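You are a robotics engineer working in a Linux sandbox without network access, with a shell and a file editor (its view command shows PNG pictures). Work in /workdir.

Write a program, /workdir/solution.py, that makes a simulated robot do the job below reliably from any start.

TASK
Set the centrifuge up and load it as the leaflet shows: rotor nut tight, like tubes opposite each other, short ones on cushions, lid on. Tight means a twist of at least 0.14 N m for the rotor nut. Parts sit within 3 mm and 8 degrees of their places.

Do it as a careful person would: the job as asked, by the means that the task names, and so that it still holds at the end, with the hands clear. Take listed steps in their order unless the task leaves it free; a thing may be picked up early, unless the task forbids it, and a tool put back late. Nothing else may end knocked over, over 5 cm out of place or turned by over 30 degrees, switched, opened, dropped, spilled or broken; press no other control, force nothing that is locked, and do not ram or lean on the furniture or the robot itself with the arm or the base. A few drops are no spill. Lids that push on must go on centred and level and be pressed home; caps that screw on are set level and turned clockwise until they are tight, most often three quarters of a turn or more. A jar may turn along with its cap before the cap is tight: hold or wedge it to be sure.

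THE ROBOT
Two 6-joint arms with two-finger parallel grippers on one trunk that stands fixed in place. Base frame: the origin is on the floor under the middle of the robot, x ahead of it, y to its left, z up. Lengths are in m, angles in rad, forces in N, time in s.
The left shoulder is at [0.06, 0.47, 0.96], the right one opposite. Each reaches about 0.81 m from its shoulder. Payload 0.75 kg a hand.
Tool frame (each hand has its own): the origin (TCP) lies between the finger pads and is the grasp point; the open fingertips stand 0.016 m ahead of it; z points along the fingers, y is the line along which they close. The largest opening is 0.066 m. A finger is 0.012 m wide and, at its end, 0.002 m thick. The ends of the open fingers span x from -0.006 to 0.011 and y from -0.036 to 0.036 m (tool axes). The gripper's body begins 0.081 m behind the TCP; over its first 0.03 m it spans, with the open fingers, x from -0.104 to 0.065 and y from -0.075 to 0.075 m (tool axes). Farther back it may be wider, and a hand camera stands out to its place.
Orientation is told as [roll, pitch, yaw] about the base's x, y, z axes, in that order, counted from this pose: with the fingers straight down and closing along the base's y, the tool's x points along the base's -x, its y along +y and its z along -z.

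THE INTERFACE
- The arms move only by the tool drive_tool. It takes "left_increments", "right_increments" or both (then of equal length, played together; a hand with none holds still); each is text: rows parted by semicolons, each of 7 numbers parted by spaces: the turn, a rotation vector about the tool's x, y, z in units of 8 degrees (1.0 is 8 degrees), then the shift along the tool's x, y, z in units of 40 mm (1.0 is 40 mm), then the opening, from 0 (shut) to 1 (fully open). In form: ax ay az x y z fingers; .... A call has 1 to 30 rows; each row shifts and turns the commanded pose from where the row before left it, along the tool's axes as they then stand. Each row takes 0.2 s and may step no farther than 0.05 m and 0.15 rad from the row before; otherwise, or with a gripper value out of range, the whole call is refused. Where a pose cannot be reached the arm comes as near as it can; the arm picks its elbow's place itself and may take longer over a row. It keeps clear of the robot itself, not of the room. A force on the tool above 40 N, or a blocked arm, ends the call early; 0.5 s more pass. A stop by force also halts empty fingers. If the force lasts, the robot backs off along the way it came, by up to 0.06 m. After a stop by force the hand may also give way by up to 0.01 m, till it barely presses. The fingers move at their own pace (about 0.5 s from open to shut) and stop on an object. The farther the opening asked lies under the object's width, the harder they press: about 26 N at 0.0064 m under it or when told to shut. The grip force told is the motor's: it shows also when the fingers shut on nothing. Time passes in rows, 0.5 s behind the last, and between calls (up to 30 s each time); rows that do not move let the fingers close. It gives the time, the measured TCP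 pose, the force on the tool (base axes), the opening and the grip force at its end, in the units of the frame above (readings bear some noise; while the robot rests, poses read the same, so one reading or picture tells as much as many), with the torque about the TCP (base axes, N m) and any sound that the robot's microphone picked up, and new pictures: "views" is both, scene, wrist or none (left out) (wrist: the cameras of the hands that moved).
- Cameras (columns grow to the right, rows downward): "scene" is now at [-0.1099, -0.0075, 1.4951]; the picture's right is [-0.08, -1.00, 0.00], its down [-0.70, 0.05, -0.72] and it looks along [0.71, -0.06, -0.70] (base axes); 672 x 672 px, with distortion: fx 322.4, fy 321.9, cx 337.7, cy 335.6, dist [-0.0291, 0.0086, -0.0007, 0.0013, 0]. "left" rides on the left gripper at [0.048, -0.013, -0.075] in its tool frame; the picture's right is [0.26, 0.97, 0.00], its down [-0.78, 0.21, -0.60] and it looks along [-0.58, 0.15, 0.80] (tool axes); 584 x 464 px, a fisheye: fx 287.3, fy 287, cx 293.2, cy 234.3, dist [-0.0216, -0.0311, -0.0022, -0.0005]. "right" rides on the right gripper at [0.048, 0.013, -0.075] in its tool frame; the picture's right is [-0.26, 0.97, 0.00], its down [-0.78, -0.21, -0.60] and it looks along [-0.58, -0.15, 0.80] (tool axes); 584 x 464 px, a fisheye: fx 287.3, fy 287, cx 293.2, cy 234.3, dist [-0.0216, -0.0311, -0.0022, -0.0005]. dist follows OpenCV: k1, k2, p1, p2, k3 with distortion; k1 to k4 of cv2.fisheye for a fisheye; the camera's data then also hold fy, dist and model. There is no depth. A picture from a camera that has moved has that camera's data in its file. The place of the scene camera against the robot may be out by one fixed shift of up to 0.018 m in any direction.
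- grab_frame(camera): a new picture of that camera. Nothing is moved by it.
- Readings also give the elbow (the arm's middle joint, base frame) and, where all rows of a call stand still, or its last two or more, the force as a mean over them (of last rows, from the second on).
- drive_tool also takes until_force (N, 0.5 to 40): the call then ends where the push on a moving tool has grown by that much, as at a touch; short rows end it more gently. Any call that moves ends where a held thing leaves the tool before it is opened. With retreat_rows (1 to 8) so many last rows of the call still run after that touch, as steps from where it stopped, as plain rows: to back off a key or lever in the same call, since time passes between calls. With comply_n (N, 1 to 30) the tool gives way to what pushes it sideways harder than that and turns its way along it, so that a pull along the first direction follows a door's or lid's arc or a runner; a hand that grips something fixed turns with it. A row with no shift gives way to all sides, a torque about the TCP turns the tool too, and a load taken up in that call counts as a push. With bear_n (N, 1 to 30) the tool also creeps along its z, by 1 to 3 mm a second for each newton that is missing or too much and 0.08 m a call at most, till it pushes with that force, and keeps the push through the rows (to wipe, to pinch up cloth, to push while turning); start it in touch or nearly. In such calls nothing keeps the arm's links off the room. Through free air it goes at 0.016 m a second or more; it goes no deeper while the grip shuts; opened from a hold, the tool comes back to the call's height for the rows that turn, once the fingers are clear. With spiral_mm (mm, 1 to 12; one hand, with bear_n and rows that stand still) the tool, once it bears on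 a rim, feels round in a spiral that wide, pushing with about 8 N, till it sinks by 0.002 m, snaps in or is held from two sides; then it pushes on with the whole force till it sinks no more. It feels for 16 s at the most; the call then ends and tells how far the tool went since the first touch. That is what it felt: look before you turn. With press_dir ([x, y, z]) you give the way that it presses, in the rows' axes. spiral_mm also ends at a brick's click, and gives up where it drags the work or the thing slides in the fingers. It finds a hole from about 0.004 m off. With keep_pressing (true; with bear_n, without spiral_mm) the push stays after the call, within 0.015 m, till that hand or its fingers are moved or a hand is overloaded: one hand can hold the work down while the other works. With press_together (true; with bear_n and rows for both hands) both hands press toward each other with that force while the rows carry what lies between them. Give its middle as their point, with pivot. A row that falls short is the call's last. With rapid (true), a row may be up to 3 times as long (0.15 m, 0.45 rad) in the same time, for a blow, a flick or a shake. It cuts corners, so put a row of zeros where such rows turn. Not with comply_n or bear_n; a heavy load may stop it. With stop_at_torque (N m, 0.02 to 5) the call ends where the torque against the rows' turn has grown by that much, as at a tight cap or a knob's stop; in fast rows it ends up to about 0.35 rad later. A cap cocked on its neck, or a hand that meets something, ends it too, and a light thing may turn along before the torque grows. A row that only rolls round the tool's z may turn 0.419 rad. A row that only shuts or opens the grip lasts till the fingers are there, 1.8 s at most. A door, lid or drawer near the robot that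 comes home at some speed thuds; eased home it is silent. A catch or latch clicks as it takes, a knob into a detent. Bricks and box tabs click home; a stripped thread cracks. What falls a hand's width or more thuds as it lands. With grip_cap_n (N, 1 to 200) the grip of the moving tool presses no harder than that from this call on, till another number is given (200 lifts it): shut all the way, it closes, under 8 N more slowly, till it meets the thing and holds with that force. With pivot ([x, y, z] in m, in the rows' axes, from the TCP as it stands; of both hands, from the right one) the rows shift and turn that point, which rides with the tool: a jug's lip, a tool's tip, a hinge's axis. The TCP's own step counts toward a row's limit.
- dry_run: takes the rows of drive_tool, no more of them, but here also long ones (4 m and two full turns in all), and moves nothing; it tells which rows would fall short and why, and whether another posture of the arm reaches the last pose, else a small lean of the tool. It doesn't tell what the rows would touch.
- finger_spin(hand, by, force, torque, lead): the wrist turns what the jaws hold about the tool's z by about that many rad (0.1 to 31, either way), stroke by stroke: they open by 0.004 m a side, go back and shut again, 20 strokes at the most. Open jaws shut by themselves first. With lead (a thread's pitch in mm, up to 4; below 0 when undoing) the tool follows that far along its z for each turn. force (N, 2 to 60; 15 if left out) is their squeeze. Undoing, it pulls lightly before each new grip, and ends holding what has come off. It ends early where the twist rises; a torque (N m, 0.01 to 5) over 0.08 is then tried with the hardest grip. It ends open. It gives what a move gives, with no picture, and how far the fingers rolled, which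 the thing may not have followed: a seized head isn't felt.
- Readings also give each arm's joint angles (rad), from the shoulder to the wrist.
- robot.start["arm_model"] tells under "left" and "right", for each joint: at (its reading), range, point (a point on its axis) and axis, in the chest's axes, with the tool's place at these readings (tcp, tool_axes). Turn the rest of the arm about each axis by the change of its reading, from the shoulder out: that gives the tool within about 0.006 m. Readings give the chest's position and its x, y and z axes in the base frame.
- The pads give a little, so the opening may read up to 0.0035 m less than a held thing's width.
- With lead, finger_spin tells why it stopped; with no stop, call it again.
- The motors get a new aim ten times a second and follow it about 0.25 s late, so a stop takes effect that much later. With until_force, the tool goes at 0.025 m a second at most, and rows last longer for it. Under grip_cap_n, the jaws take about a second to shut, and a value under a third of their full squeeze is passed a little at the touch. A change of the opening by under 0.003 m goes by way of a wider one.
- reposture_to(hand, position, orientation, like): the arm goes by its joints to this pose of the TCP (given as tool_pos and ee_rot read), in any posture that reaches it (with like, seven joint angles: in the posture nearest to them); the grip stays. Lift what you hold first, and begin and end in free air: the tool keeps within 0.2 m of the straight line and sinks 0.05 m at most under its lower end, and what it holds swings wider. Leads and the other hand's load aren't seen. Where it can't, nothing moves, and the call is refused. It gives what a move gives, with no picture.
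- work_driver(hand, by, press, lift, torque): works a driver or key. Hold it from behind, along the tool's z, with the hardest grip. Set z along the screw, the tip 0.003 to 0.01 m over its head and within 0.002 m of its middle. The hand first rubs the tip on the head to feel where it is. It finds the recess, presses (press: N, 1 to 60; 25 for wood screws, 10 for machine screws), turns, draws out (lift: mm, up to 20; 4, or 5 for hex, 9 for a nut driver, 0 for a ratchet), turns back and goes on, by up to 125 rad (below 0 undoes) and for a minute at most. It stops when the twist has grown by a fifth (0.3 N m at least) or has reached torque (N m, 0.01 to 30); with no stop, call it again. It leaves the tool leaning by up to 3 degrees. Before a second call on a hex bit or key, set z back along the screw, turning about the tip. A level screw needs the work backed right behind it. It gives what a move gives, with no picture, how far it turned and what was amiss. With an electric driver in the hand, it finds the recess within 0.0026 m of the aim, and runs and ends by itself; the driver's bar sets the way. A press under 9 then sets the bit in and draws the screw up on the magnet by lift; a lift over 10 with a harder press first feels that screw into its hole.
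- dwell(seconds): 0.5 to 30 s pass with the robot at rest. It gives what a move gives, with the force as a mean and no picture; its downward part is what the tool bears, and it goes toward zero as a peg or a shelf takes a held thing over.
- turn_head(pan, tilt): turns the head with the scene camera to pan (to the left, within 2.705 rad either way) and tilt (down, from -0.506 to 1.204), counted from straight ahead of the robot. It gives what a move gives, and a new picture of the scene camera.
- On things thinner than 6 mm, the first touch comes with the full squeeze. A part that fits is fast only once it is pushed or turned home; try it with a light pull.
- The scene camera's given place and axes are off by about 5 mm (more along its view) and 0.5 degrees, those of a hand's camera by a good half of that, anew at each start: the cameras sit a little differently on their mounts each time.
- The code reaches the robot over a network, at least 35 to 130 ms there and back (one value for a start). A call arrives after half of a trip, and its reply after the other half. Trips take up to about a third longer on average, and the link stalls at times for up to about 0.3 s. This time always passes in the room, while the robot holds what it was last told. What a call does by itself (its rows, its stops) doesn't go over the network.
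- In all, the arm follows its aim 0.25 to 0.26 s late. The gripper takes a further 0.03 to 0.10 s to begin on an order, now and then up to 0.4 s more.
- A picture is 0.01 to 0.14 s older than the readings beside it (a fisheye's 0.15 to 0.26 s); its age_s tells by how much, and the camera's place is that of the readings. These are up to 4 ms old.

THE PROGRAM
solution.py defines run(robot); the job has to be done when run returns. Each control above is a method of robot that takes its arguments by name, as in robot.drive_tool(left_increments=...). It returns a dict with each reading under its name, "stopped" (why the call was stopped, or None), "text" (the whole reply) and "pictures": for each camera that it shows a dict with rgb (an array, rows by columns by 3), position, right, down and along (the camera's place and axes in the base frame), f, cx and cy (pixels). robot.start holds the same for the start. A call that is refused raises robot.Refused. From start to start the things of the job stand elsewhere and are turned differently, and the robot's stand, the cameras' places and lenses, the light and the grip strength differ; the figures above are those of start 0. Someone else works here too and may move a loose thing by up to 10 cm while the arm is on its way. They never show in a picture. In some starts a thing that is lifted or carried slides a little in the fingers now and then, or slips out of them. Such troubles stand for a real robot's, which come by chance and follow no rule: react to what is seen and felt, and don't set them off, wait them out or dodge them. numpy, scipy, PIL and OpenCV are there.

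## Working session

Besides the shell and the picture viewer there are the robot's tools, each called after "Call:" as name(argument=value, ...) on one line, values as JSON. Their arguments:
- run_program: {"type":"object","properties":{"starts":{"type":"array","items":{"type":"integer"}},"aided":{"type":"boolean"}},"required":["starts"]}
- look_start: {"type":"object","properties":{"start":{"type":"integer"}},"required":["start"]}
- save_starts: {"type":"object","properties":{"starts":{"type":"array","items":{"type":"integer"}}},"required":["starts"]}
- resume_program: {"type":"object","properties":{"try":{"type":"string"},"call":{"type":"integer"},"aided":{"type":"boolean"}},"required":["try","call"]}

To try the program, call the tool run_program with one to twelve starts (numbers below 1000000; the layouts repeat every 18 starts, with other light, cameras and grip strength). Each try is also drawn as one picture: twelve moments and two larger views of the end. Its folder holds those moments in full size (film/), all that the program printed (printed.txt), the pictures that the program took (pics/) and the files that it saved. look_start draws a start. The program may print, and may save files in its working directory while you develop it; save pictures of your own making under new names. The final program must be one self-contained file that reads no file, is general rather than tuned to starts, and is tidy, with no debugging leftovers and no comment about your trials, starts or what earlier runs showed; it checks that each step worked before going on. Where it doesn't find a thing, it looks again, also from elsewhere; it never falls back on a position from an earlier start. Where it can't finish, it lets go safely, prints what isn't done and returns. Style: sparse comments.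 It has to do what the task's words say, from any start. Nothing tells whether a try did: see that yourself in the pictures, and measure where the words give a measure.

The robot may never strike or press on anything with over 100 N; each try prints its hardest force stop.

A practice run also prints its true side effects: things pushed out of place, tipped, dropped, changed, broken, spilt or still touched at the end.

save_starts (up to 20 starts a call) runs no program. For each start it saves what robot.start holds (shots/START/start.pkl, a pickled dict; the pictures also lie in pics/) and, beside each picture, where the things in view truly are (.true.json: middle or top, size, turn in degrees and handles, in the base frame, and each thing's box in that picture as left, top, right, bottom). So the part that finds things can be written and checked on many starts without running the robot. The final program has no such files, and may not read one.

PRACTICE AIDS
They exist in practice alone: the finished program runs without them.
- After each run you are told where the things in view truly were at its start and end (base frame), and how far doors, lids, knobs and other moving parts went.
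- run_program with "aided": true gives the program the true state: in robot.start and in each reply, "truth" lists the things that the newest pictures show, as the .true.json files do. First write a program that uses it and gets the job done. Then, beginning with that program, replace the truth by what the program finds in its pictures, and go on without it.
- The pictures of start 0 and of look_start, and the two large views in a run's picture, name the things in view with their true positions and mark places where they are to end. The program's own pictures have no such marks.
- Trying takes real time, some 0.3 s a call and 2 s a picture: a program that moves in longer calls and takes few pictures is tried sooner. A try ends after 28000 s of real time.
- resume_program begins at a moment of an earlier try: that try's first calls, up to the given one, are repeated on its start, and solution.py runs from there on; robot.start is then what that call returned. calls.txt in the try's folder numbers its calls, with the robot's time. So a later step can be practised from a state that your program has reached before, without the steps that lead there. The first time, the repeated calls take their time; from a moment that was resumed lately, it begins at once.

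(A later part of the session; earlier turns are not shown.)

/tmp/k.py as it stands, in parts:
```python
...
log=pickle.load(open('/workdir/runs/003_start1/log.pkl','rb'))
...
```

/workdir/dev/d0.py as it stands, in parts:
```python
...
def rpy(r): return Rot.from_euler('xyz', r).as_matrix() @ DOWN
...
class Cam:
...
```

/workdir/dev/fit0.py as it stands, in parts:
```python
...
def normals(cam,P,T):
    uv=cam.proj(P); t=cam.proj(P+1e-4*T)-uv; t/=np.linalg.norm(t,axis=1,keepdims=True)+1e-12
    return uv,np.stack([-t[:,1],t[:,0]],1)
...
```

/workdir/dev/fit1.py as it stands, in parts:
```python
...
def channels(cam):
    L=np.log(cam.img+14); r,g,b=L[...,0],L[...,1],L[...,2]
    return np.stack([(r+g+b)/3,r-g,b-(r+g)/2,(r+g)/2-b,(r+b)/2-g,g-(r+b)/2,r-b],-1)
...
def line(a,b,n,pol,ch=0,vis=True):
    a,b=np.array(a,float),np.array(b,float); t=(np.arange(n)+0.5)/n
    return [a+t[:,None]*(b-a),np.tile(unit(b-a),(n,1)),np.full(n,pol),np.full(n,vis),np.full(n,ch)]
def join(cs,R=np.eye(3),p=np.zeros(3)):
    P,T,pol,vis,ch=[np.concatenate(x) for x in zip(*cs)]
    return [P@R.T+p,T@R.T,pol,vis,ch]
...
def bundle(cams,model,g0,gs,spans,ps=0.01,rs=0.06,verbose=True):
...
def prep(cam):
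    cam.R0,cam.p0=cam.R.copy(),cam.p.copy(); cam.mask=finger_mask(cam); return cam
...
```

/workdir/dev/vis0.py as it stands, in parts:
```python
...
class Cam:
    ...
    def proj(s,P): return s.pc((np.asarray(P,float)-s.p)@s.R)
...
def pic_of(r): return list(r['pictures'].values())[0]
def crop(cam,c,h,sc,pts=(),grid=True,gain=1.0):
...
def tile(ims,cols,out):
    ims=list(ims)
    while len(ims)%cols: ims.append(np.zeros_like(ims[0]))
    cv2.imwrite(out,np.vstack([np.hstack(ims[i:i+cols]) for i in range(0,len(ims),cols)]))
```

View /workdir/v/a.png

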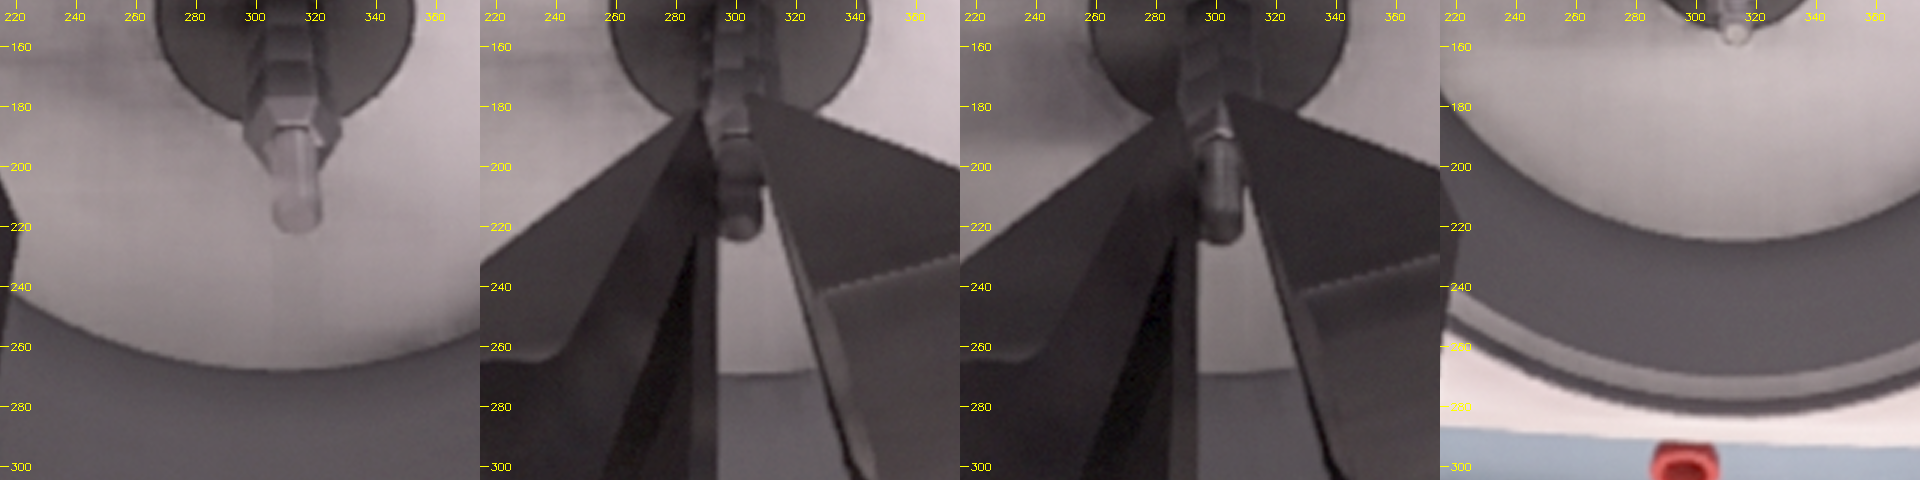

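View /workdir/v/b.png

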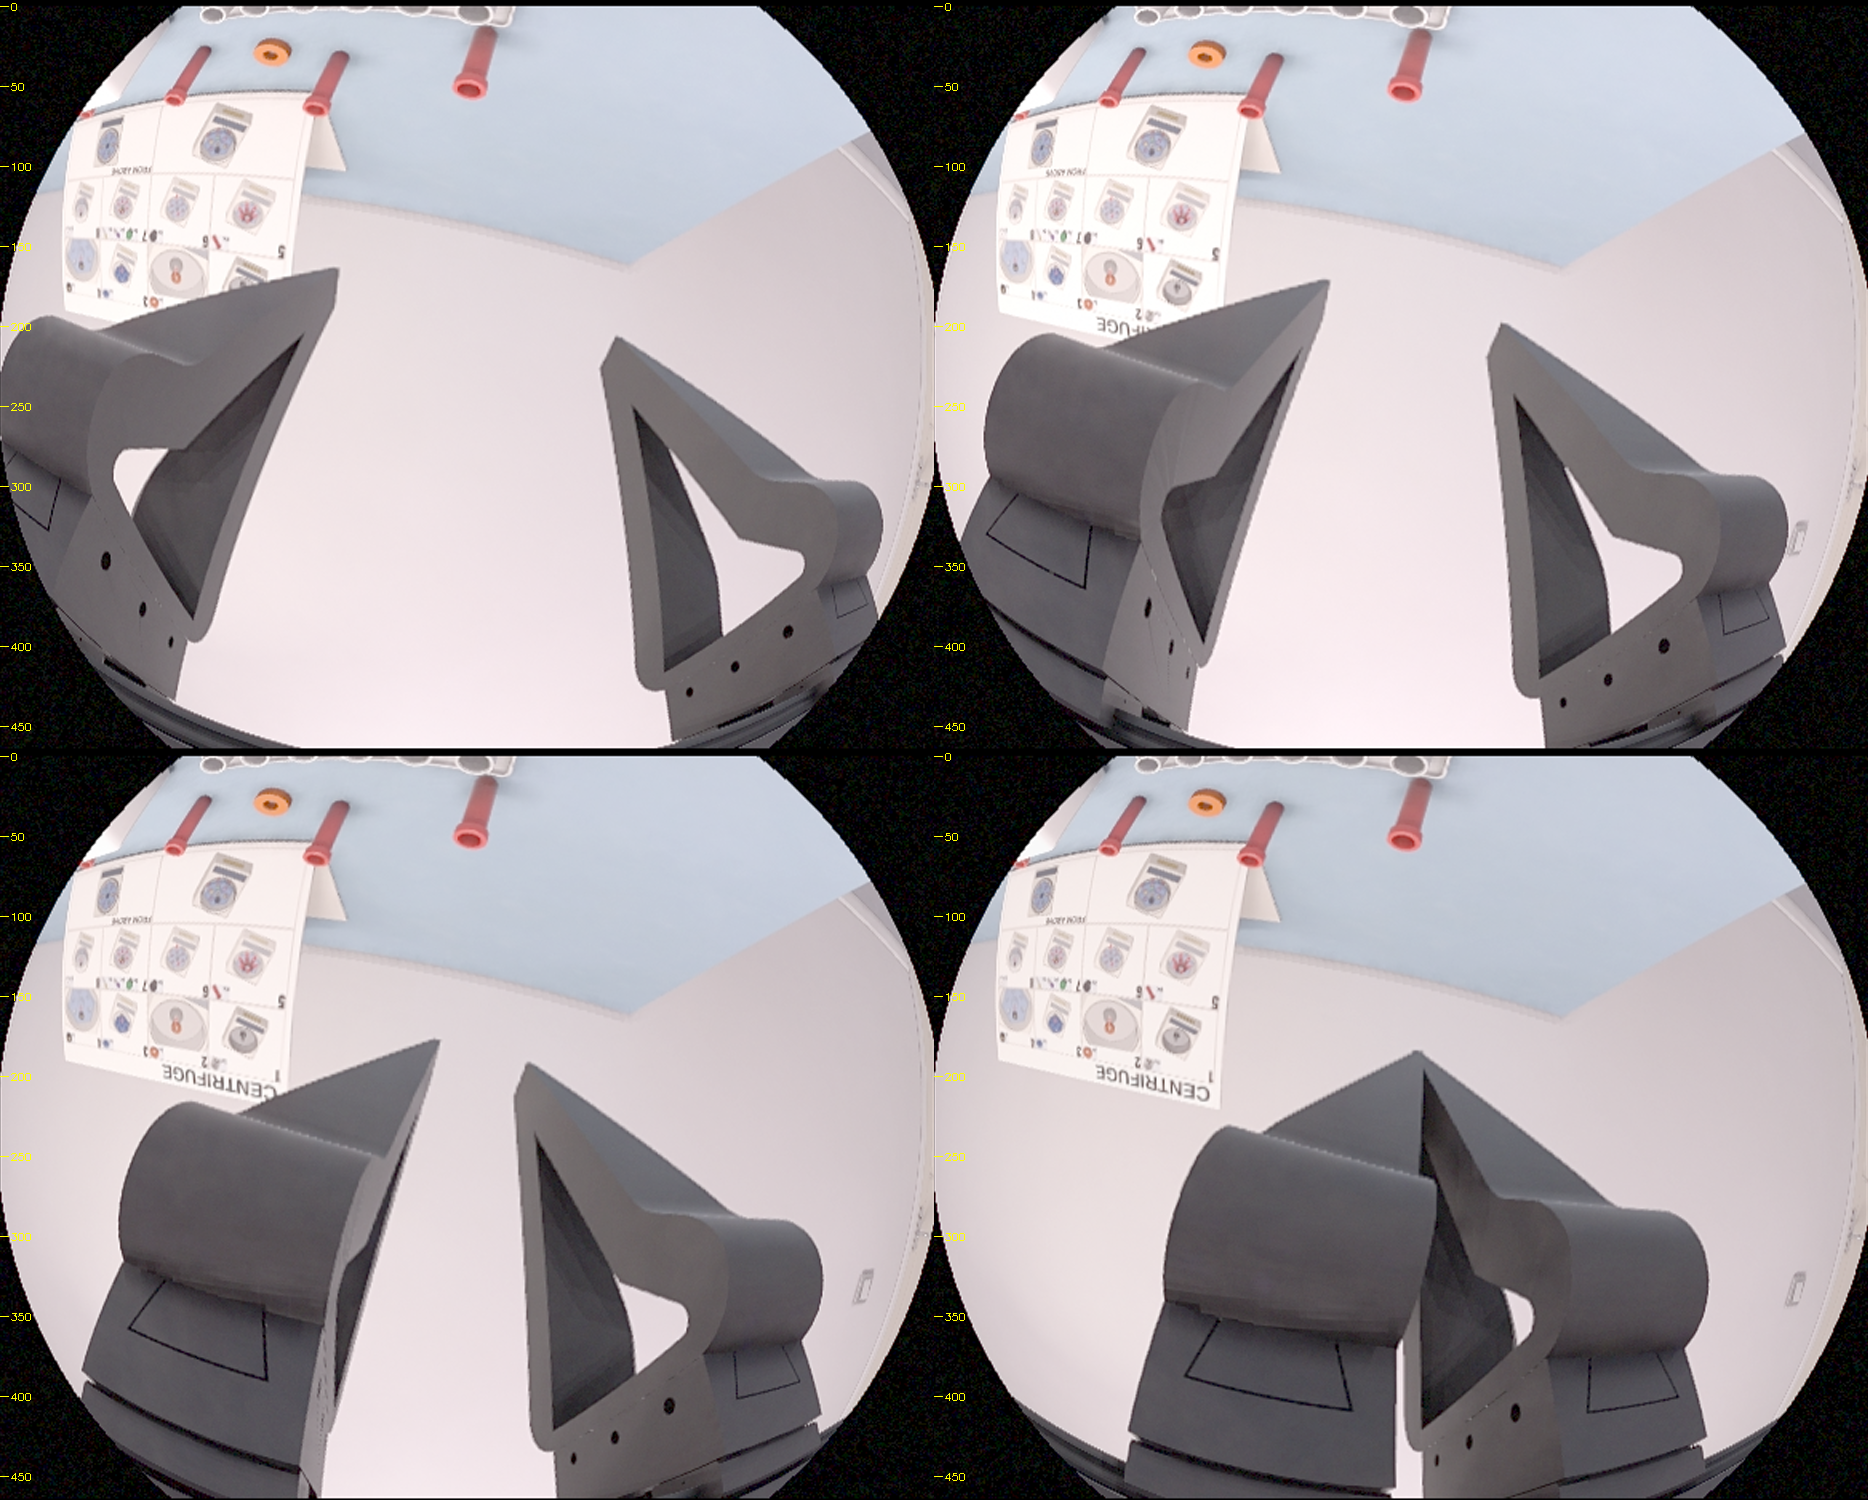

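```bash
cd /workdir/dev; cat > ffit.py <<'E'
from fit1 import *
def toolcam(pic,r,side):
    c=Cam(pic); R=rpy(r[side+'_ee_rot']); p=np.array(r[side+'_tool_pos'])
    c.p=R.T@(c.p-p); c.R=R.T@c.R; c.w=r[side+'_opening']; c.side=side; return prep(c)
cams=[]; groups=[]
for s in (3,7,2):
    for t,g,r,side,*_ in pickle.load(open(f'/workdir/runs/005_start{s}/log.pkl','rb')):
        if t.startswith('fing'): cams.append(toolcam(pic_of(g),r,side)); groups.append((s,side))
print(cams[0].p,cams[0].R.round(3),cams[5].p,cams[5].R.round(3))
for s in range(18):
    if s in (3,7,2): continue
    d=pickle.load(open(f'/workdir/shots/{s}/start.pkl','rb'))
    for side in('left','right'): cams.append(toolcam(d['pictures'][side],d,side)); groups.append((s,side))
f=lambda x,y,o=0:(x/1.6,(y-o+90)/1.6-60)
lab={'A':[(0,1,f(617,336)),(0,-1,f(338,268)),(2,1,f(528,1062,750)),(2,-1,f(440,1039,750))],
'B':[(0,1,f(601,371)),(0,-1,f(335,308)),(2,1,f(515,1098,750)),(2,-1,f(433,1080,750))],
'C':[(0,1,f(637,680)),(0,-1,f(208,635)),(2,1,f(532,1440,750))],
'E':[(0,1,f(633,405)),(0,-1,f(303,333)),(2,1,f(537,1133,750))],
'F':[(0,1,f(667,672)),(0,-1,f(194,620)),(2,1,f(553,1430,750))],
'G':[(0,1,f(738,538)),(0,-1,f(186,448)),(2,1,f(618,1277,750))],
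'K':[(0,1,f(755,478)),(0,-1,f(195,365)),(2,1,f(645,1208,750))],
'D':[(0,1,f(815,481)),(0,-1,f(103,331))],
'N':[(0,1,f(836,530)),(0,-1,f(88,450)),(2,1,f(705,1270,750))],
'O':[(0,1,f(882,525)),(2,1,f(822,1270,750)),(2,-1,f(120,1200,750))]}
g={}
for k,o in lab.items():
    def res(X): return np.concatenate([cams[i].proj([X[0],sg*(X[1]+cams[i].w/2),X[2]])-uv for i,sg,uv in o])
    s=least_squares(res,[0,0,-0.01],x_scale=0.01); print(k,(s.x*1000).round(1),abs(s.fun).max().round(1))
    for a,v in zip('xyz',s.x): g[k+a]=v
pickle.dump((cams,groups,g),open('/tmp/fing.pkl','wb'))
E
python3 ffit.py
```

```text
[ 0.04784113 -0.01265499 -0.0742181 ] [[ 0.254 -0.776 -0.577]
 [ 0.967  0.203  0.152]
 [-0.001 -0.597  0.802]] [ 0.04883667  0.01427345 -0.07493163] [[-0.258 -0.775 -0.577]
 [ 0.966 -0.208 -0.152]
 [-0.002 -0.597  0.803]]
A [ 8.3 -1.6  8.9] 6.0
B [-0.2 -2.2  7.3] 6.4
C [-23.    4.3 -55.5] 7.3
E [ 2.8 -0.2 -8.1] 6.9
F [-13.1   3.7 -56.8] 7.7
G [ 10.7   2.8 -45.4] 9.2
K [ 17.2   3.9 -39.6] 11.2
D [ 21.2  12.7 -42.6] 3.0
N [ 25.7   0.8 -57.7] 15.8
O [ 24.4  21.7 -56.7] 11.5
```

```bash
cd /workdir/dev; cat > ffit2.py <<'E'
from fit1 import *
cams,groups,g=pickle.load(open('/tmp/fing.pkl','rb'))
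for c,gr in list(zip(cams,groups))[:40:3]: print(gr,(c.p*1000).round(2),c.R[:,2].round(4),c.f,c.c,c.w)
f=lambda x,y,o=0:(x/1.6,(y-o+90)/1.6-60)
src=open('ffit.py').read(); exec(src[src.index('lab='):src.index('g={}')])
names=list(lab)
def res(v):
    out=[]
    for c in cams[:3]: c.R=Rot.from_rotvec(v[:3]).as_matrix()@c.R0; c.p=c.p0+v[3:6]
    for j,k in enumerate(names):
        X=v[6+3*j:9+3*j]
        out+=[cams[i].proj([X[0],sg*(X[1]+cams[i].w/2),X[2]])-uv for i,sg,uv in lab[k]]
    return np.concatenate(out+[v[:3]/0.005,v[3:6]/0.003])
s=least_squares(res,[0]*6+[g[k+a] for k in names for a in 'xyz'],x_scale=0.01)
print(np.degrees(s.x[:3]),s.x[3:6]*1000,s.fun.round(1))
for j,k in enumerate(names):
    print(k,(s.x[6+3*j:9+3*j]*1000).round(1))
    for a,v in zip('xyz',s.x[6+3*j:9+3*j]): g[k+a]=v
pickle.dump(g,open('/tmp/fing_g.pkl','wb'))
E
python3 ffit2.py
```

```text
(3, 'left') [ 47.84 -12.65 -74.22] [-0.5775  0.1521  0.8021] [287.3 287. ] [293.2 234.3] 0.0659
(3, 'left') [ 48.   -12.75 -74.24] [-0.5765  0.1518  0.8029] [287.3 287. ] [293.2 234.3] 0.0001
(3, 'right') [ 48.86  14.12 -75.28] [-0.576 -0.153  0.803] [287.3 287. ] [293.2 234.3] 0.04
(3, 'right') [ 48.81  14.2  -74.9 ] [-0.5762 -0.1539  0.8027] [287.3 287. ] [293.2 234.3] 0.0661
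(7, 'left') [ 48.47 -12.7  -74.77] [-0.5762  0.1531  0.8028] [287.3 287. ] [293.2 234.3] 0.0202
(7, 'right') [ 48.24  11.79 -74.35] [-0.576  -0.1523  0.8031] [287.3 287. ] [293.2 234.3] 0.0661
(7, 'right') [ 48.04  11.69 -74.26] [-0.5755 -0.1526  0.8034] [287.3 287. ] [293.2 234.3] 0.0
(2, 'left') [ 47.93 -12.42 -74.52] [-0.5759  0.1537  0.803 ] [287.3 287. ] [293.2 234.3] 0.04
(2, 'left') [ 47.83 -12.27 -74.99] [-0.5758  0.1533  0.8031] [287.3 287. ] [293.2 234.3] 0.066
(2, 'right') [ 48.85  11.95 -75.19] [-0.5764 -0.1521  0.8029] [287.3 287. ] [293.2 234.3] 0.0197
(0, 'left') [ 48.57 -13.02 -74.8 ] [-0.5762  0.1528  0.8029] [287.3 287. ] [293.2 234.3] 0.0662
(1, 'right') [ 46.84  12.75 -74.36] [-0.5779 -0.1535  0.8015] [287.3 287. ] [293.2 234.3] 0.066
(5, 'left') [ 47.77 -13.08 -74.91] [-0.5761  0.1536  0.8028] [287.3 287. ] [293.2 234.3] 0.0662
(6, 'right') [ 48.62  13.68 -74.62] [-0.5765 -0.1526  0.8027] [287.3 287. ] [293.2 234.3] 0.0659
[-4.66017667e-01  2.39554471e-04  5.34173924e-01] [-4.24003526e-06 -1.90723556e+00 -5.64965824e-05] [  0.6  -1.7  -2.1   1.3  -1.4  -1.4   0.1   1.    0.8  -2.2  -2.4   1.6
  -2.   -0.6   0.2   0.3  -0.2   0.2   0.2   1.4   0.9  -1.6   0.8  -1.5
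  -1.7   1.6  -1.6  -0.8  -0.6  -1.9   0.    2.3   1.   -0.6   0.2  -3.3
  -1.1   2.3  -0.5   0.    1.7  -3.6  -3.6   3.5  -3.5  -1.8   0.8  -6.1
  -1.1   4.4  -2.4   3.    8.5 -10.4   6.   11.6   0.7   1.7   0.4   8.9
   2.2  -6.4  -1.6   0.    1.9  -0.   -0.6  -0. ]
A [ 5.6 -0.3 14.2]
B [-3.6 -0.9 12.9]
C [-33.1   8.2 -52.8]
E [-1.   1.6 -2.9]
F [-21.8   7.4 -54.3]
G [  6.2   5.8 -42. ]
K [ 14.3   6.3 -36.5]
D [ 17.1  19.7 -37.8]
N [ 21.3   5.6 -54.6]
O [ 21.   26.4 -54.3]
```

```bash
cd /workdir/dev; cat > ffit3.py <<'E'
from fit1 import *
cams,groups,_=pickle.load(open('/tmp/fing.pkl','rb')); g=pickle.load(open('/tmp/fing_g.pkl','rb'))
g={k:v for k,v in g.items() if k[0] in 'ABCEFDG'}
g.update(Ty=0.001,Tx=g['Ax'],Tz=g['Az'])
def model(g,cam):
    cs=[]
    for sg in(1,-1):
        pt=lambda k:np.array([g[k+'x'],sg*(g[k+'y']+cam.w/2),g[k+'z']])
        seen=sg*cam.p[1]<cam.w/2-0.001; wide=cam.w>0.015
        def seg(a,b,n,pol,vis,t0=0.05,t1=0.95): a,b=pt(a),pt(b); return line(a+t0*(b-a),a+t1*(b-a),n,pol*sg,0,vis)
        cs+=[seg('B','C',20,1,seen and wide),seg('A','B',5,1,seen and wide,0.2,0.8),seg('D','T',16,1,True,0.3,0.95),seg('E','F',14,-1,seen and wide,0.1,0.85),seg('G','E',12,-1,seen and wide,0.1,0.85)]
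    return join(cs)
if __name__=='__main__':
    keep=[i for i,c in enumerate(cams)]
    gs={k:0.004 for k in g}
    g,X=bundle(cams,model,g,gs,[8,6,5,4,3,3,2,2],ps=0.002,rs=0.006)
    for c,gr,x in list(zip(cams,groups,X))[:44]: print(gr,c.w,np.degrees(x[:3]).round(2),(x[3:]*1000).round(1),(c.p*1000).round(1))
    pickle.dump((g,X),open('/tmp/fing3.pkl','wb'))
    tile([crop(cams[i],(292,232),292,1.5,[cams[i].obs[2][cams[i].obs[3]]],gain=2.2,grid=False)[250:760] for i in (0,2,6,8)],2,'/workdir/v/b.png')
E
python3 ffit3.py
```

```text
med [0.33, 0.5, 0.13, 0.07, 0.37, 0.1, 0.13, 0.13, 0.09, 0.09, 0.24, 0.13, 0.09, 0.1, 0.31, 0.27, 0.16, 0.29, 0.97, 0.2, 0.15, 0.16, 0.16, 0.06, 0.11, 0.44, 0.29, 0.33, 0.14, 0.34, 0.33, 0.1, 0.17, 0.5, 0.16, 0.13, 0.12, 0.25, 0.34, 0.25, 0.31, 0.13, 0.11, 0.09, 0.31, 0.35, 0.21, 0.14, 0.18, 0.12, 0.21, 0.25, 0.26, 0.09, 0.13, 0.41, 0.13, 0.13, 0.12, 0.96] [87, 110, 78, 32, 88, 100, 102, 35, 17, 100, 54, 32, 23, 22, 55, 40, 99, 63, 2, 38, 102, 106, 70, 18, 108, 60, 50, 36, 19, 64, 44, 91, 97, 62, 93, 96, 103, 39, 58, 50, 55, 90, 94, 96, 86, 85, 90, 68, 38, 92, 40, 43, 60, 94, 95, 80, 104, 92, 91, 38]
{'Ax': 5.39, 'Ay': 0.22, 'Az': 16.91, 'Bx': -3.48, 'By': 0.02, 'Bz': 16.41, 'Cx': -28.94, 'Cy': 7.06, 'Cz': -54.42, 'Ex': -0.16, 'Ey': -1.28, 'Ez': -2.0, 'Fx': -20.83, 'Fy': 4.61, 'Fz': -55.03, 'Gx': 11.12, 'Gy': 1.56, 'Gz': -40.93, 'Dx': 17.03, 'Dy': 24.07, 'Dz': -35.91, 'Ty': 1.83, 'Tx': 6.85, 'Tz': 14.85}
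(3, 'left') 0.0659 [-0.16  0.04  0.6 ] [0.1 1.2 5.1] [ 47.9 -11.5 -69.1]
(3, 'left') 0.04 [-0.03 -0.02  0.41] [0.3 0.3 3.9] [ 48.2 -12.8 -70.5]
(3, 'left') 0.0198 [0.04 0.06 0.12] [ 0.8 -1.1  1.9] [ 48.6 -13.9 -72.4]
(3, 'left') 0.0001 [0.09 0.09 0.03] [ 1.4 -1.7  0.9] [ 49.4 -14.5 -73.3]
(3, 'left') 0.0662 [-0.1   0.04  0.6 ] [0.2 1.2 4.8] [ 48.  -11.5 -69.6]
(3, 'right') 0.0661 [ 0.24 -0.03 -0.04] [ 1.3 -2.9 -3.3] [ 50.1  11.4 -78.3]
(3, 'right') 0.04 [0.21 0.02 0.09] [ 1.  -2.6 -3.1] [ 49.9  11.5 -78.4]
(3, 'right') 0.0204 [ 0.09  0.1  -0.05] [1.  0.7 0.6] [ 50.   14.8 -74.4]
(3, 'right') 0.0002 [-0.01  0.14 -0.02] [1.6 0.7 0.9] [ 50.4  14.8 -74.2]
(3, 'right') 0.0661 [ 0.17 -0.04 -0.04] [ 1.3 -2.8 -3.4] [ 50.1  11.4 -78.3]
(7, 'left') 0.066 [0.04 0.01 0.11] [-1.2 -2.5  2.6] [ 47.3 -15.2 -72.5]
(7, 'left') 0.0402 [-0.02  0.07  0.01] [ 1.7 -0.9  0.8] [ 50.3 -13.5 -74. ]
(7, 'left') 0.0202 [-0.08 -0.09 -0.05] [-1.4  1.5 -0.7] [ 47.  -11.2 -75.5]
(7, 'left') 0.0 [-0.06 -0.01 -0.03] [-0.   1.1 -0.2] [ 48.4 -11.6 -74.9]
(7, 'left') 0.0658 [0.05 0.06 0.12] [-1.4 -2.5  3. ] [ 47.  -15.2 -72.2]
(7, 'right') 0.0661 [-0.12 -0.01 -0.02] [0.  0.6 0.2] [ 48.3  12.4 -74.1]
(7, 'right') 0.04 [ 0.04 -0.09  0.27] [-3.9 -1.5  2.9] [ 44.3  10.2 -71.4]
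(7, 'right') 0.0203 [ 0.   -0.05  0.19] [-3.1 -1.4  0.9] [ 45.1  10.2 -73.5]
(7, 'right') 0.0 [0.04 0.11 0.04] [ 2.  -1.   0.9] [ 50.1  10.7 -73.4]
(7, 'right') 0.0662 [-0.09 -0.02  0.04] [-0.1  0.6  0.5] [ 48.1  12.3 -73.6]
(2, 'left') 0.066 [-0.   -0.1  -0.08] [ 0.3  1.1 -5.7] [ 48.3 -11.2 -80.3]
(2, 'left') 0.04 [ 0.01 -0.02 -0.14] [ 0.2  1.1 -5.7] [ 48.1 -11.3 -80.3]
(2, 'left') 0.0198 [-0.12 -0.01  0.05] [-1.4  1.7 -1.6] [ 46.6 -10.5 -76.3]
(2, 'left') 0.0 [0.06 0.04 0.06] [-0.3 -1.9  0.1] [ 47.9 -14.3 -74.9]
(2, 'left') 0.066 [-0.03 -0.07 -0.07] [ 0.6  0.9 -5.7] [ 48.4 -11.3 -80.7]
(2, 'right') 0.0656 [-0.19  0.12 -0.02] [0.8 0.3 0.4] [ 49.9  12.8 -75. ]
(2, 'right') 0.0401 [-0.24  0.07  0.04] [ 1.9  0.8 -0.4] [ 51.2  13.  -75.8]
(2, 'right') 0.0197 [-0.26 -0.01 -0.11] [1.4 2.9 2.1] [ 50.3  14.8 -73.1]
(2, 'right') 0.0004 [0.02 0.02 0.04] [-0.3 -1.4 -0.3] [ 48.6  10.7 -75.5]
(2, 'right') 0.0657 [-0.15  0.12 -0.04] [ 1.4  0.6 -0.1] [ 50.2  12.7 -75.3]
(0, 'left') 0.0662 [-0.27 -0.01  0.01] [0.5 2.2 0.2] [ 49.1 -10.8 -74.6]
(0, 'right') 0.0657 [ 0.06  0.   -0.08] [-2.1 -0.6  1.3] [ 45.1  11.5 -73.4]
(1, 'left') 0.0658 [-0.3  -0.03 -0.1 ] [-1.1  0.8 -1.8] [ 47.5 -12.1 -76.5]
(1, 'right') 0.066 [ 0.06 -0.03  0.04] [-0.4 -0.7  1.7] [ 46.4  12.1 -72.7]
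(4, 'left') 0.0661 [-0.2  -0.01 -0.07] [ 0.9  0.2 -6.4] [ 48.9 -12.9 -80.9]
(4, 'right') 0.066 [ 0.16 -0.12 -0.18] [-0.7 -0.9 -0.5] [ 47.1  13.1 -75.1]
(5, 'left') 0.0662 [-0.22 -0.08 -0.04] [-0.2  1.6  0.4] [ 47.5 -11.4 -74.5]
(5, 'right') 0.0661 [-0.02 -0.14  0.07] [ 0.4 -0.8 -1.9] [ 48.3  13.3 -76.3]
(6, 'left') 0.0661 [-0.13 -0.03  0.09] [-1.2 -1.3  2.3] [ 46.4 -13.9 -72.5]
(6, 'right') 0.0659 [-0.11  0.1   0.04] [-1.6 -0.6  3. ] [ 47.   13.  -71.6]
(8, 'left') 0.066 [ 0.03 -0.01  0.02] [ 0.5 -0.1 -1.6] [ 49.  -13.2 -76.2]
(8, 'right') 0.066 [-0.07 -0.06  0.22] [-2.7 -1.   1.2] [ 44.3  12.3 -73.2]
(9, 'left') 0.066 [-0.23  0.08 -0.08] [-1.2  0.4 -1. ] [ 47.4 -11.9 -75.6]
(9, 'right') 0.066 [-0.1  -0.06  0.01] [-1.3 -0.9  1.5] [ 47.1  11.  -72.8]
```

View /workdir/v/b.png

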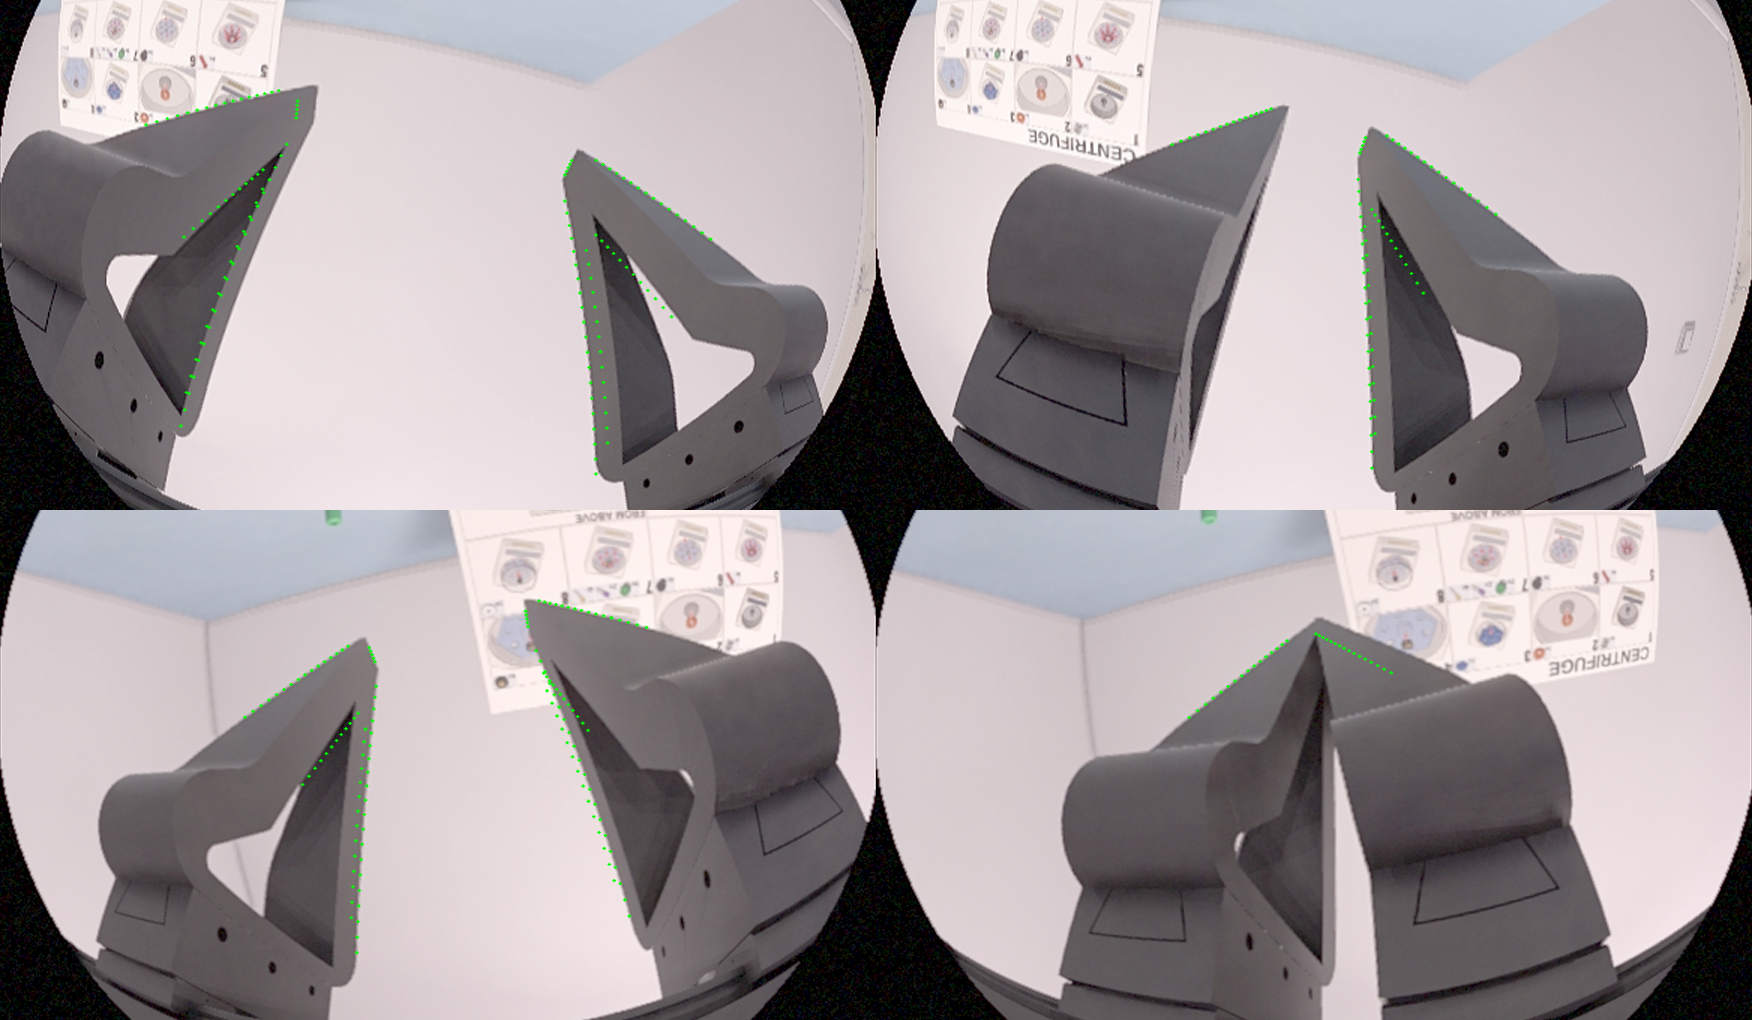

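```bash
cd /workdir/dev; cat > ffit3.py <<'E'
from fit1 import *
cams,groups,_=pickle.load(open('/tmp/fing.pkl','rb'))
NOM={'left':np.array([0.048,-0.013,-0.075]),'right':np.array([0.048,0.013,-0.075])}
f=lambda x,y,o=0:(x/1.6,(y-o+90)/1.6-60)
src=open('ffit.py').read(); exec(src[src.index('lab='):src.index('g={}')])
names=list('ABEFD')
def res(v):
    out=[]
    for c in cams[:3]: c.R=Rot.from_rotvec(v[:3]).as_matrix()@c.R0; c.p=c.p0+v[3:6]
    for j,k in enumerate(names):
        X=v[6+3*j:9+3*j]
        out+=[cams[i].proj([X[0],sg*(X[1]+cams[i].w/2),X[2]])-uv for i,sg,uv in lab[k]]
    return np.concatenate(out+[v[:3]/0.01,v[3:6]/0.003])
s=least_squares(res,[0]*6+[0,0,0.01]*2+[0,0,0,-0.02,0,-0.05,0.02,0.02,-0.04],x_scale=0.01)
print(np.degrees(s.x[:3]),s.x[3:6]*1000,s.fun.round(1)); g={}
for j,k in enumerate(names):
    print(k,(s.x[6+3*j:9+3*j]*1000).round(1))
    for a,v in zip('xyz',s.x[6+3*j:9+3*j]): g[k+a]=v
tile([crop(cams[i],c,40,6,gain=2.2) for i,c in ((0,(200,190)),(0,(395,230)),(2,(295,205)),(3,(300,205)))],4,'/workdir/v/b.png')
E
python3 ffit3.py
```

```text
[ 0.16010761 -0.00078603 -0.50416172] [ 2.05261849e-06 -2.66379742e+00  1.56640390e-06] [-0.1  0.1  0.5 -0.1  0.6 -0.2 -0.2  0.4  0.2 -0.4 -0.3  0.1 -0.4  0.4
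  0.  -0.2 -0.1  0.4  0.2 -0.6  0.   0.3  0.1 -0.1 -0.2 -0.2 -0.3  0.3
  0.1 -0.8 -0.2  0.6  0.3 -0.  -0.9  0.  -0.9  0. ]
A [ 4.1  0.5 18.1]
B [-5.1 -0.2 15.9]
E [-2.3  2.5 -0.2]
F [-18.6   6.1 -55. ]
D [ 16.5  20.9 -37.1]
```

View /workdir/v/b.png

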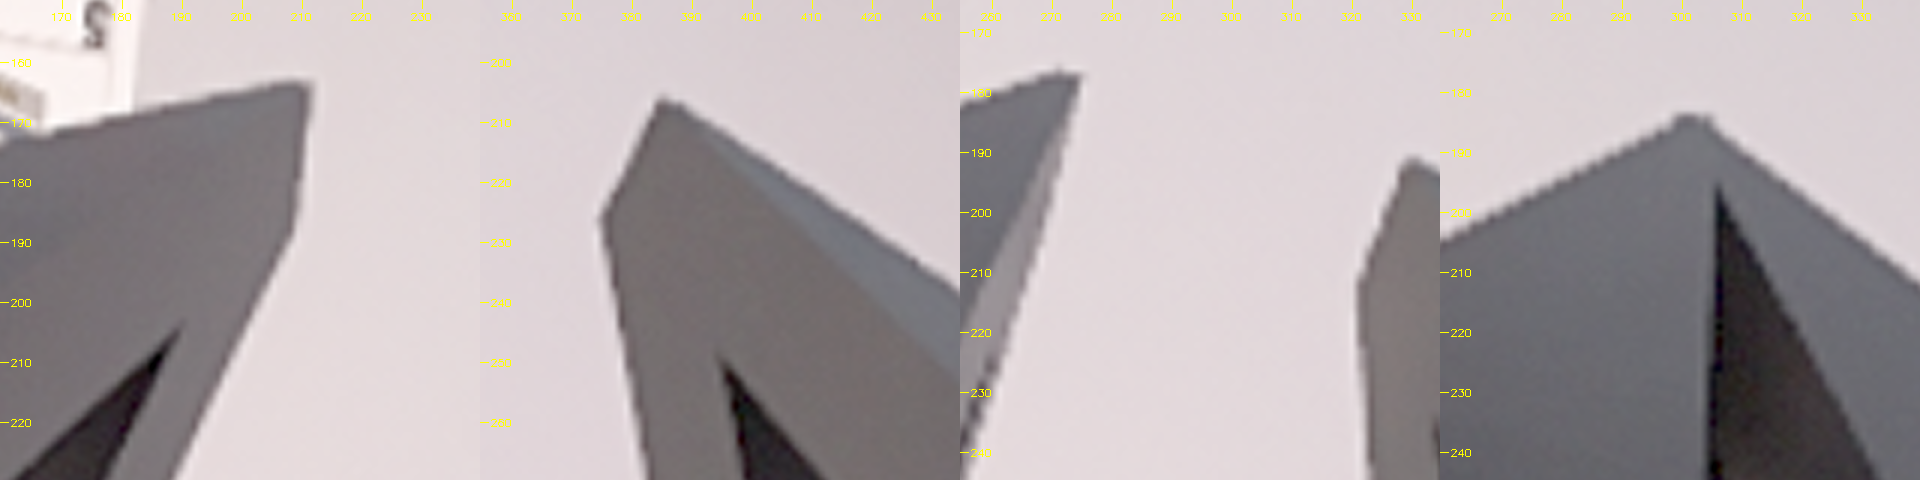

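```bash
cd /workdir/dev; cat > ffit4.py <<'E'
from fit1 import *
cams,groups,_=pickle.load(open('/tmp/fing.pkl','rb'))
g={k+a:v/1000 for k,p in dict(A=(4.1,0.3,17),B=(-5.1,0.1,16),E=(-2.3,1.8,-0.2),F=(-18.6,6.1,-55),D=(16.5,20.9,-37.1),C=(-24.5,6.1,-55),T=(4.1,1.0,17),G=(8.5,5,-42)).items() for a,v in zip('xyz',p)}
def model(g,cam):
    cs=[]
    for sg in(1,-1):
        pt=lambda k:np.array([g[k+'x'],sg*(g[k+'y']+cam.w/2),g[k+'z']])
        seen=sg*cam.p[1]<cam.w/2+0.001; wide=cam.w>0.015
        def seg(a,b,n,pol,vis,t0=0.05,t1=0.95): a,b=pt(a),pt(b); return line(a+t0*(b-a),a+t1*(b-a),n,pol*sg,0,vis)
        cs+=[seg('B','C',20,1,seen and wide),seg('A','B',5,1,seen and wide,0.2,0.8),seg('D','T',16,1,True,0.3,0.95),seg('E','F',14,1,seen and wide,0.1,0.85),seg('G','E',10,1,seen and wide,0.45,0.9)]
    return join(cs)
def coarse_t(cam):
    P,T,pol,vis,ch=model(g,cam); P,T,pol=P[vis],T[vis],pol[vis]
    f=gaussian_filter(channels(cam)[...,0],2.0); gy,gx=np.gradient(f); uv,n=normals(cam,P,T)
    a=np.arange(-0.007,0.0071,0.001); D=np.stack(np.meshgrid(a,a,a),-1).reshape(-1,3)
    i=np.clip(cam.proj(P[None]-D[:,None]).round().astype(int),0,[583,463])
    s=np.clip((gx[i[...,1],i[...,0]]*n[:,0]+gy[i[...,1],i[...,0]]*n[:,1])*pol,-0.1,0.15).sum(1); cam.p=cam.p0+D[s.argmax()]
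if __name__=='__main__':
    cams,groups=zip(*[(c,gr) for c,gr in zip(cams,groups) if c.w>0.03])
    gs={k:0.003 for k in g}
    for rep in range(2):
        for c in cams: c.R=c.R0.copy(); c.p=c.p0.copy(); coarse_t(c)
        g,X=bundle(cams,model,g,gs,[8,6,5,4,3,3,2,2],ps=0.0025,rs=0.006)
    for c,gr,x in list(zip(cams,groups,X))[:24]: print(gr,c.w,np.degrees(x[:3]).round(2),(x[3:]*1000).round(1),(c.p*1000).round(1))
    print(np.degrees(X[:,:3]).std(0),X[:,3:].std(0)*1000,X[:,3:].mean(0)*1000)
    pickle.dump((g,X),open('/tmp/fing4.pkl','wb'))
    tile([crop(cams[i],(292,232),292,1.5,[cams[i].obs[2][cams[i].obs[3]]],gain=2.2,grid=False)[250:760] for i in (0,4)],2,'/workdir/v/b.png')
E
python3 ffit4.py
```

```text
med [0.1, 0.13, 0.07, 0.08, 0.12, 0.08, 0.07, 0.1, 0.1, 0.09, 0.13, 0.1, 0.1, 0.13, 0.11, 0.08, 0.11, 0.09, 0.09, 0.1, 0.1, 0.09, 0.12, 0.11, 0.09, 0.1, 0.11, 0.11, 0.11, 0.11, 0.11, 0.08, 0.08, 0.08, 0.1, 0.09, 0.09, 0.09, 0.15, 0.08, 0.09, 0.08, 0.09, 0.09, 0.09, 0.11, 0.09, 0.08] [129, 130, 128, 130, 130, 130, 126, 129, 126, 127, 130, 127, 128, 130, 128, 128, 130, 128, 127, 117, 128, 127, 128, 128, 129, 128, 127, 127, 122, 125, 128, 129, 128, 125, 128, 129, 128, 127, 127, 127, 126, 128, 128, 130, 128, 129, 128, 126]
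{'Ax': 4.06, 'Ay': -0.53, 'Az': 15.62, 'Bx': -1.24, 'By': -0.51, 'Bz': 15.76, 'Ex': 2.12, 'Ey': 1.44, 'Ez': -1.59, 'Fx': -17.2, 'Fy': 6.64, 'Fz': -55.46, 'Dx': 18.59, 'Dy': 23.8, 'Dz': -35.46, 'Cx': -26.46, 'Cy': 6.44, 'Cz': -54.23, 'Tx': 7.74, 'Ty': 1.34, 'Tz': 17.88, 'Gx': 9.68, 'Gy': 5.77, 'Gz': -41.69}
med [0.1, 0.13, 0.08, 0.07, 0.09, 0.08, 0.08, 0.11, 0.09, 0.1, 0.15, 0.1, 0.1, 0.12, 0.11, 0.08, 0.11, 0.1, 0.09, 0.11, 0.1, 0.09, 0.11, 0.1, 0.08, 0.09, 0.1, 0.09, 0.1, 0.14, 0.11, 0.08, 0.1, 0.07, 0.1, 0.09, 0.08, 0.1, 0.13, 0.09, 0.09, 0.09, 0.1, 0.09, 0.1, 0.11, 0.09, 0.09] [129, 130, 128, 130, 130, 130, 126, 129, 126, 128, 130, 128, 128, 130, 128, 128, 130, 128, 127, 118, 128, 127, 128, 128, 129, 128, 126, 127, 122, 125, 128, 129, 128, 125, 128, 129, 128, 128, 126, 127, 126, 128, 128, 130, 128, 129, 128, 126]
{'Ax': 4.04, 'Ay': -0.64, 'Az': 15.29, 'Bx': -0.9, 'By': -0.6, 'Bz': 15.53, 'Ex': 2.45, 'Ey': 1.35, 'Ez': -1.77, 'Fx': -16.92, 'Fy': 6.57, 'Fz': -55.58, 'Dx': 18.75, 'Dy': 23.83, 'Dz': -35.41, 'Cx': -26.15, 'Cy': 6.37, 'Cz': -54.31, 'Tx': 8.03, 'Ty': 1.1, 'Tz': 17.84, 'Gx': 9.87, 'Gy': 5.74, 'Gz': -41.66}
(3, 'left') 0.0659 [ 0.03  0.13 -0.24] [ 3.5 -2.1 -0.4] [ 51.4 -14.7 -74.6]
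(3, 'left') 0.04 [ 0.05  0.18 -0.19] [ 3.  -1.5  0.6] [ 50.9 -14.6 -73.8]
(3, 'left') 0.0662 [ 0.06  0.04 -0.25] [ 3.7 -2.1 -0.7] [ 51.5 -14.8 -75.1]
(3, 'right') 0.0661 [ 0.18  0.08 -0.17] [ 2.8 -3.4 -2.5] [ 51.6  10.9 -77.5]
(3, 'right') 0.04 [ 0.1   0.11 -0.18] [ 2.1 -3.4 -0.9] [ 50.9  10.7 -76.1]
(3, 'right') 0.0661 [ 0.1   0.02 -0.17] [ 2.8 -3.2 -2.5] [ 51.6  11.  -77.4]
(7, 'left') 0.066 [-0.   -0.15 -0.02] [-3.  -3.5  1.3] [ 45.5 -16.2 -73.7]
(7, 'left') 0.0402 [ 0.03 -0.04  0.05] [-3.4 -3.5  1.5] [ 45.2 -16.  -73.3]
(7, 'left') 0.0658 [-0.01 -0.18 -0.01] [-3.1 -3.5  1.8] [ 45.3 -16.2 -73.5]
(7, 'right') 0.0661 [ 0.06 -0.12  0.22] [-2.2 -1.9  3.7] [ 46.1   9.9 -70.6]
(7, 'right') 0.04 [0.03 0.   0.16] [-2.8 -2.   4.8] [ 45.5   9.7 -69.5]
(7, 'right') 0.0662 [ 0.07 -0.11  0.21] [-2.1 -1.9  3.4] [ 46.1   9.9 -70.7]
(2, 'left') 0.066 [0.07 0.06 0.04] [ 1.7  1.6 -5. ] [ 49.7 -10.8 -79.7]
(2, 'left') 0.04 [0.12 0.11 0.07] [ 1.3  1.8 -3.8] [ 49.2 -10.6 -78.4]
(2, 'left') 0.066 [0.05 0.04 0.07] [ 2.1  1.4 -4.9] [ 49.9 -10.9 -79.9]
(2, 'right') 0.0656 [-0.38 -0.18  0.21] [-0.7  1.3 -1.7] [ 48.4  13.7 -77. ]
(2, 'right') 0.0401 [-0.32 -0.12  0.19] [-0.9  1.4 -1.5] [ 48.3  13.6 -76.8]
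(2, 'right') 0.0657 [-0.31 -0.21  0.25] [-0.2  1.7 -2.3] [ 48.6  13.8 -77.5]
(0, 'left') 0.0662 [-0.3   0.01  0.06] [-3.4  0.4  2.5] [ 45.2 -12.7 -72.3]
(0, 'right') 0.0657 [ 0.06  0.14 -0.14] [-0.6 -0.9  1.9] [ 46.6  11.2 -72.8]
(1, 'left') 0.0658 [-0.31  0.07  0.01] [ 0.4  1.1 -1.1] [ 49.1 -11.8 -75.8]
(1, 'right') 0.066 [ 0.05 -0.07 -0.11] [-1.6 -0.1  3.2] [ 45.2  12.6 -71.2]
(4, 'left') 0.0661 [-0.21  0.11  0.01] [ 2.4  0.6 -5.7] [ 50.4 -12.6 -80.1]
(4, 'right') 0.066 [ 0.15 -0.01 -0.32] [ 0.8 -1.4  0.3] [ 48.6  12.6 -74.3]
[0.16711024 0.11986229 0.14924207] [2.45547996 1.92297789 2.64853541] [-0.02723765 -0.59162482  0.01313265]
```

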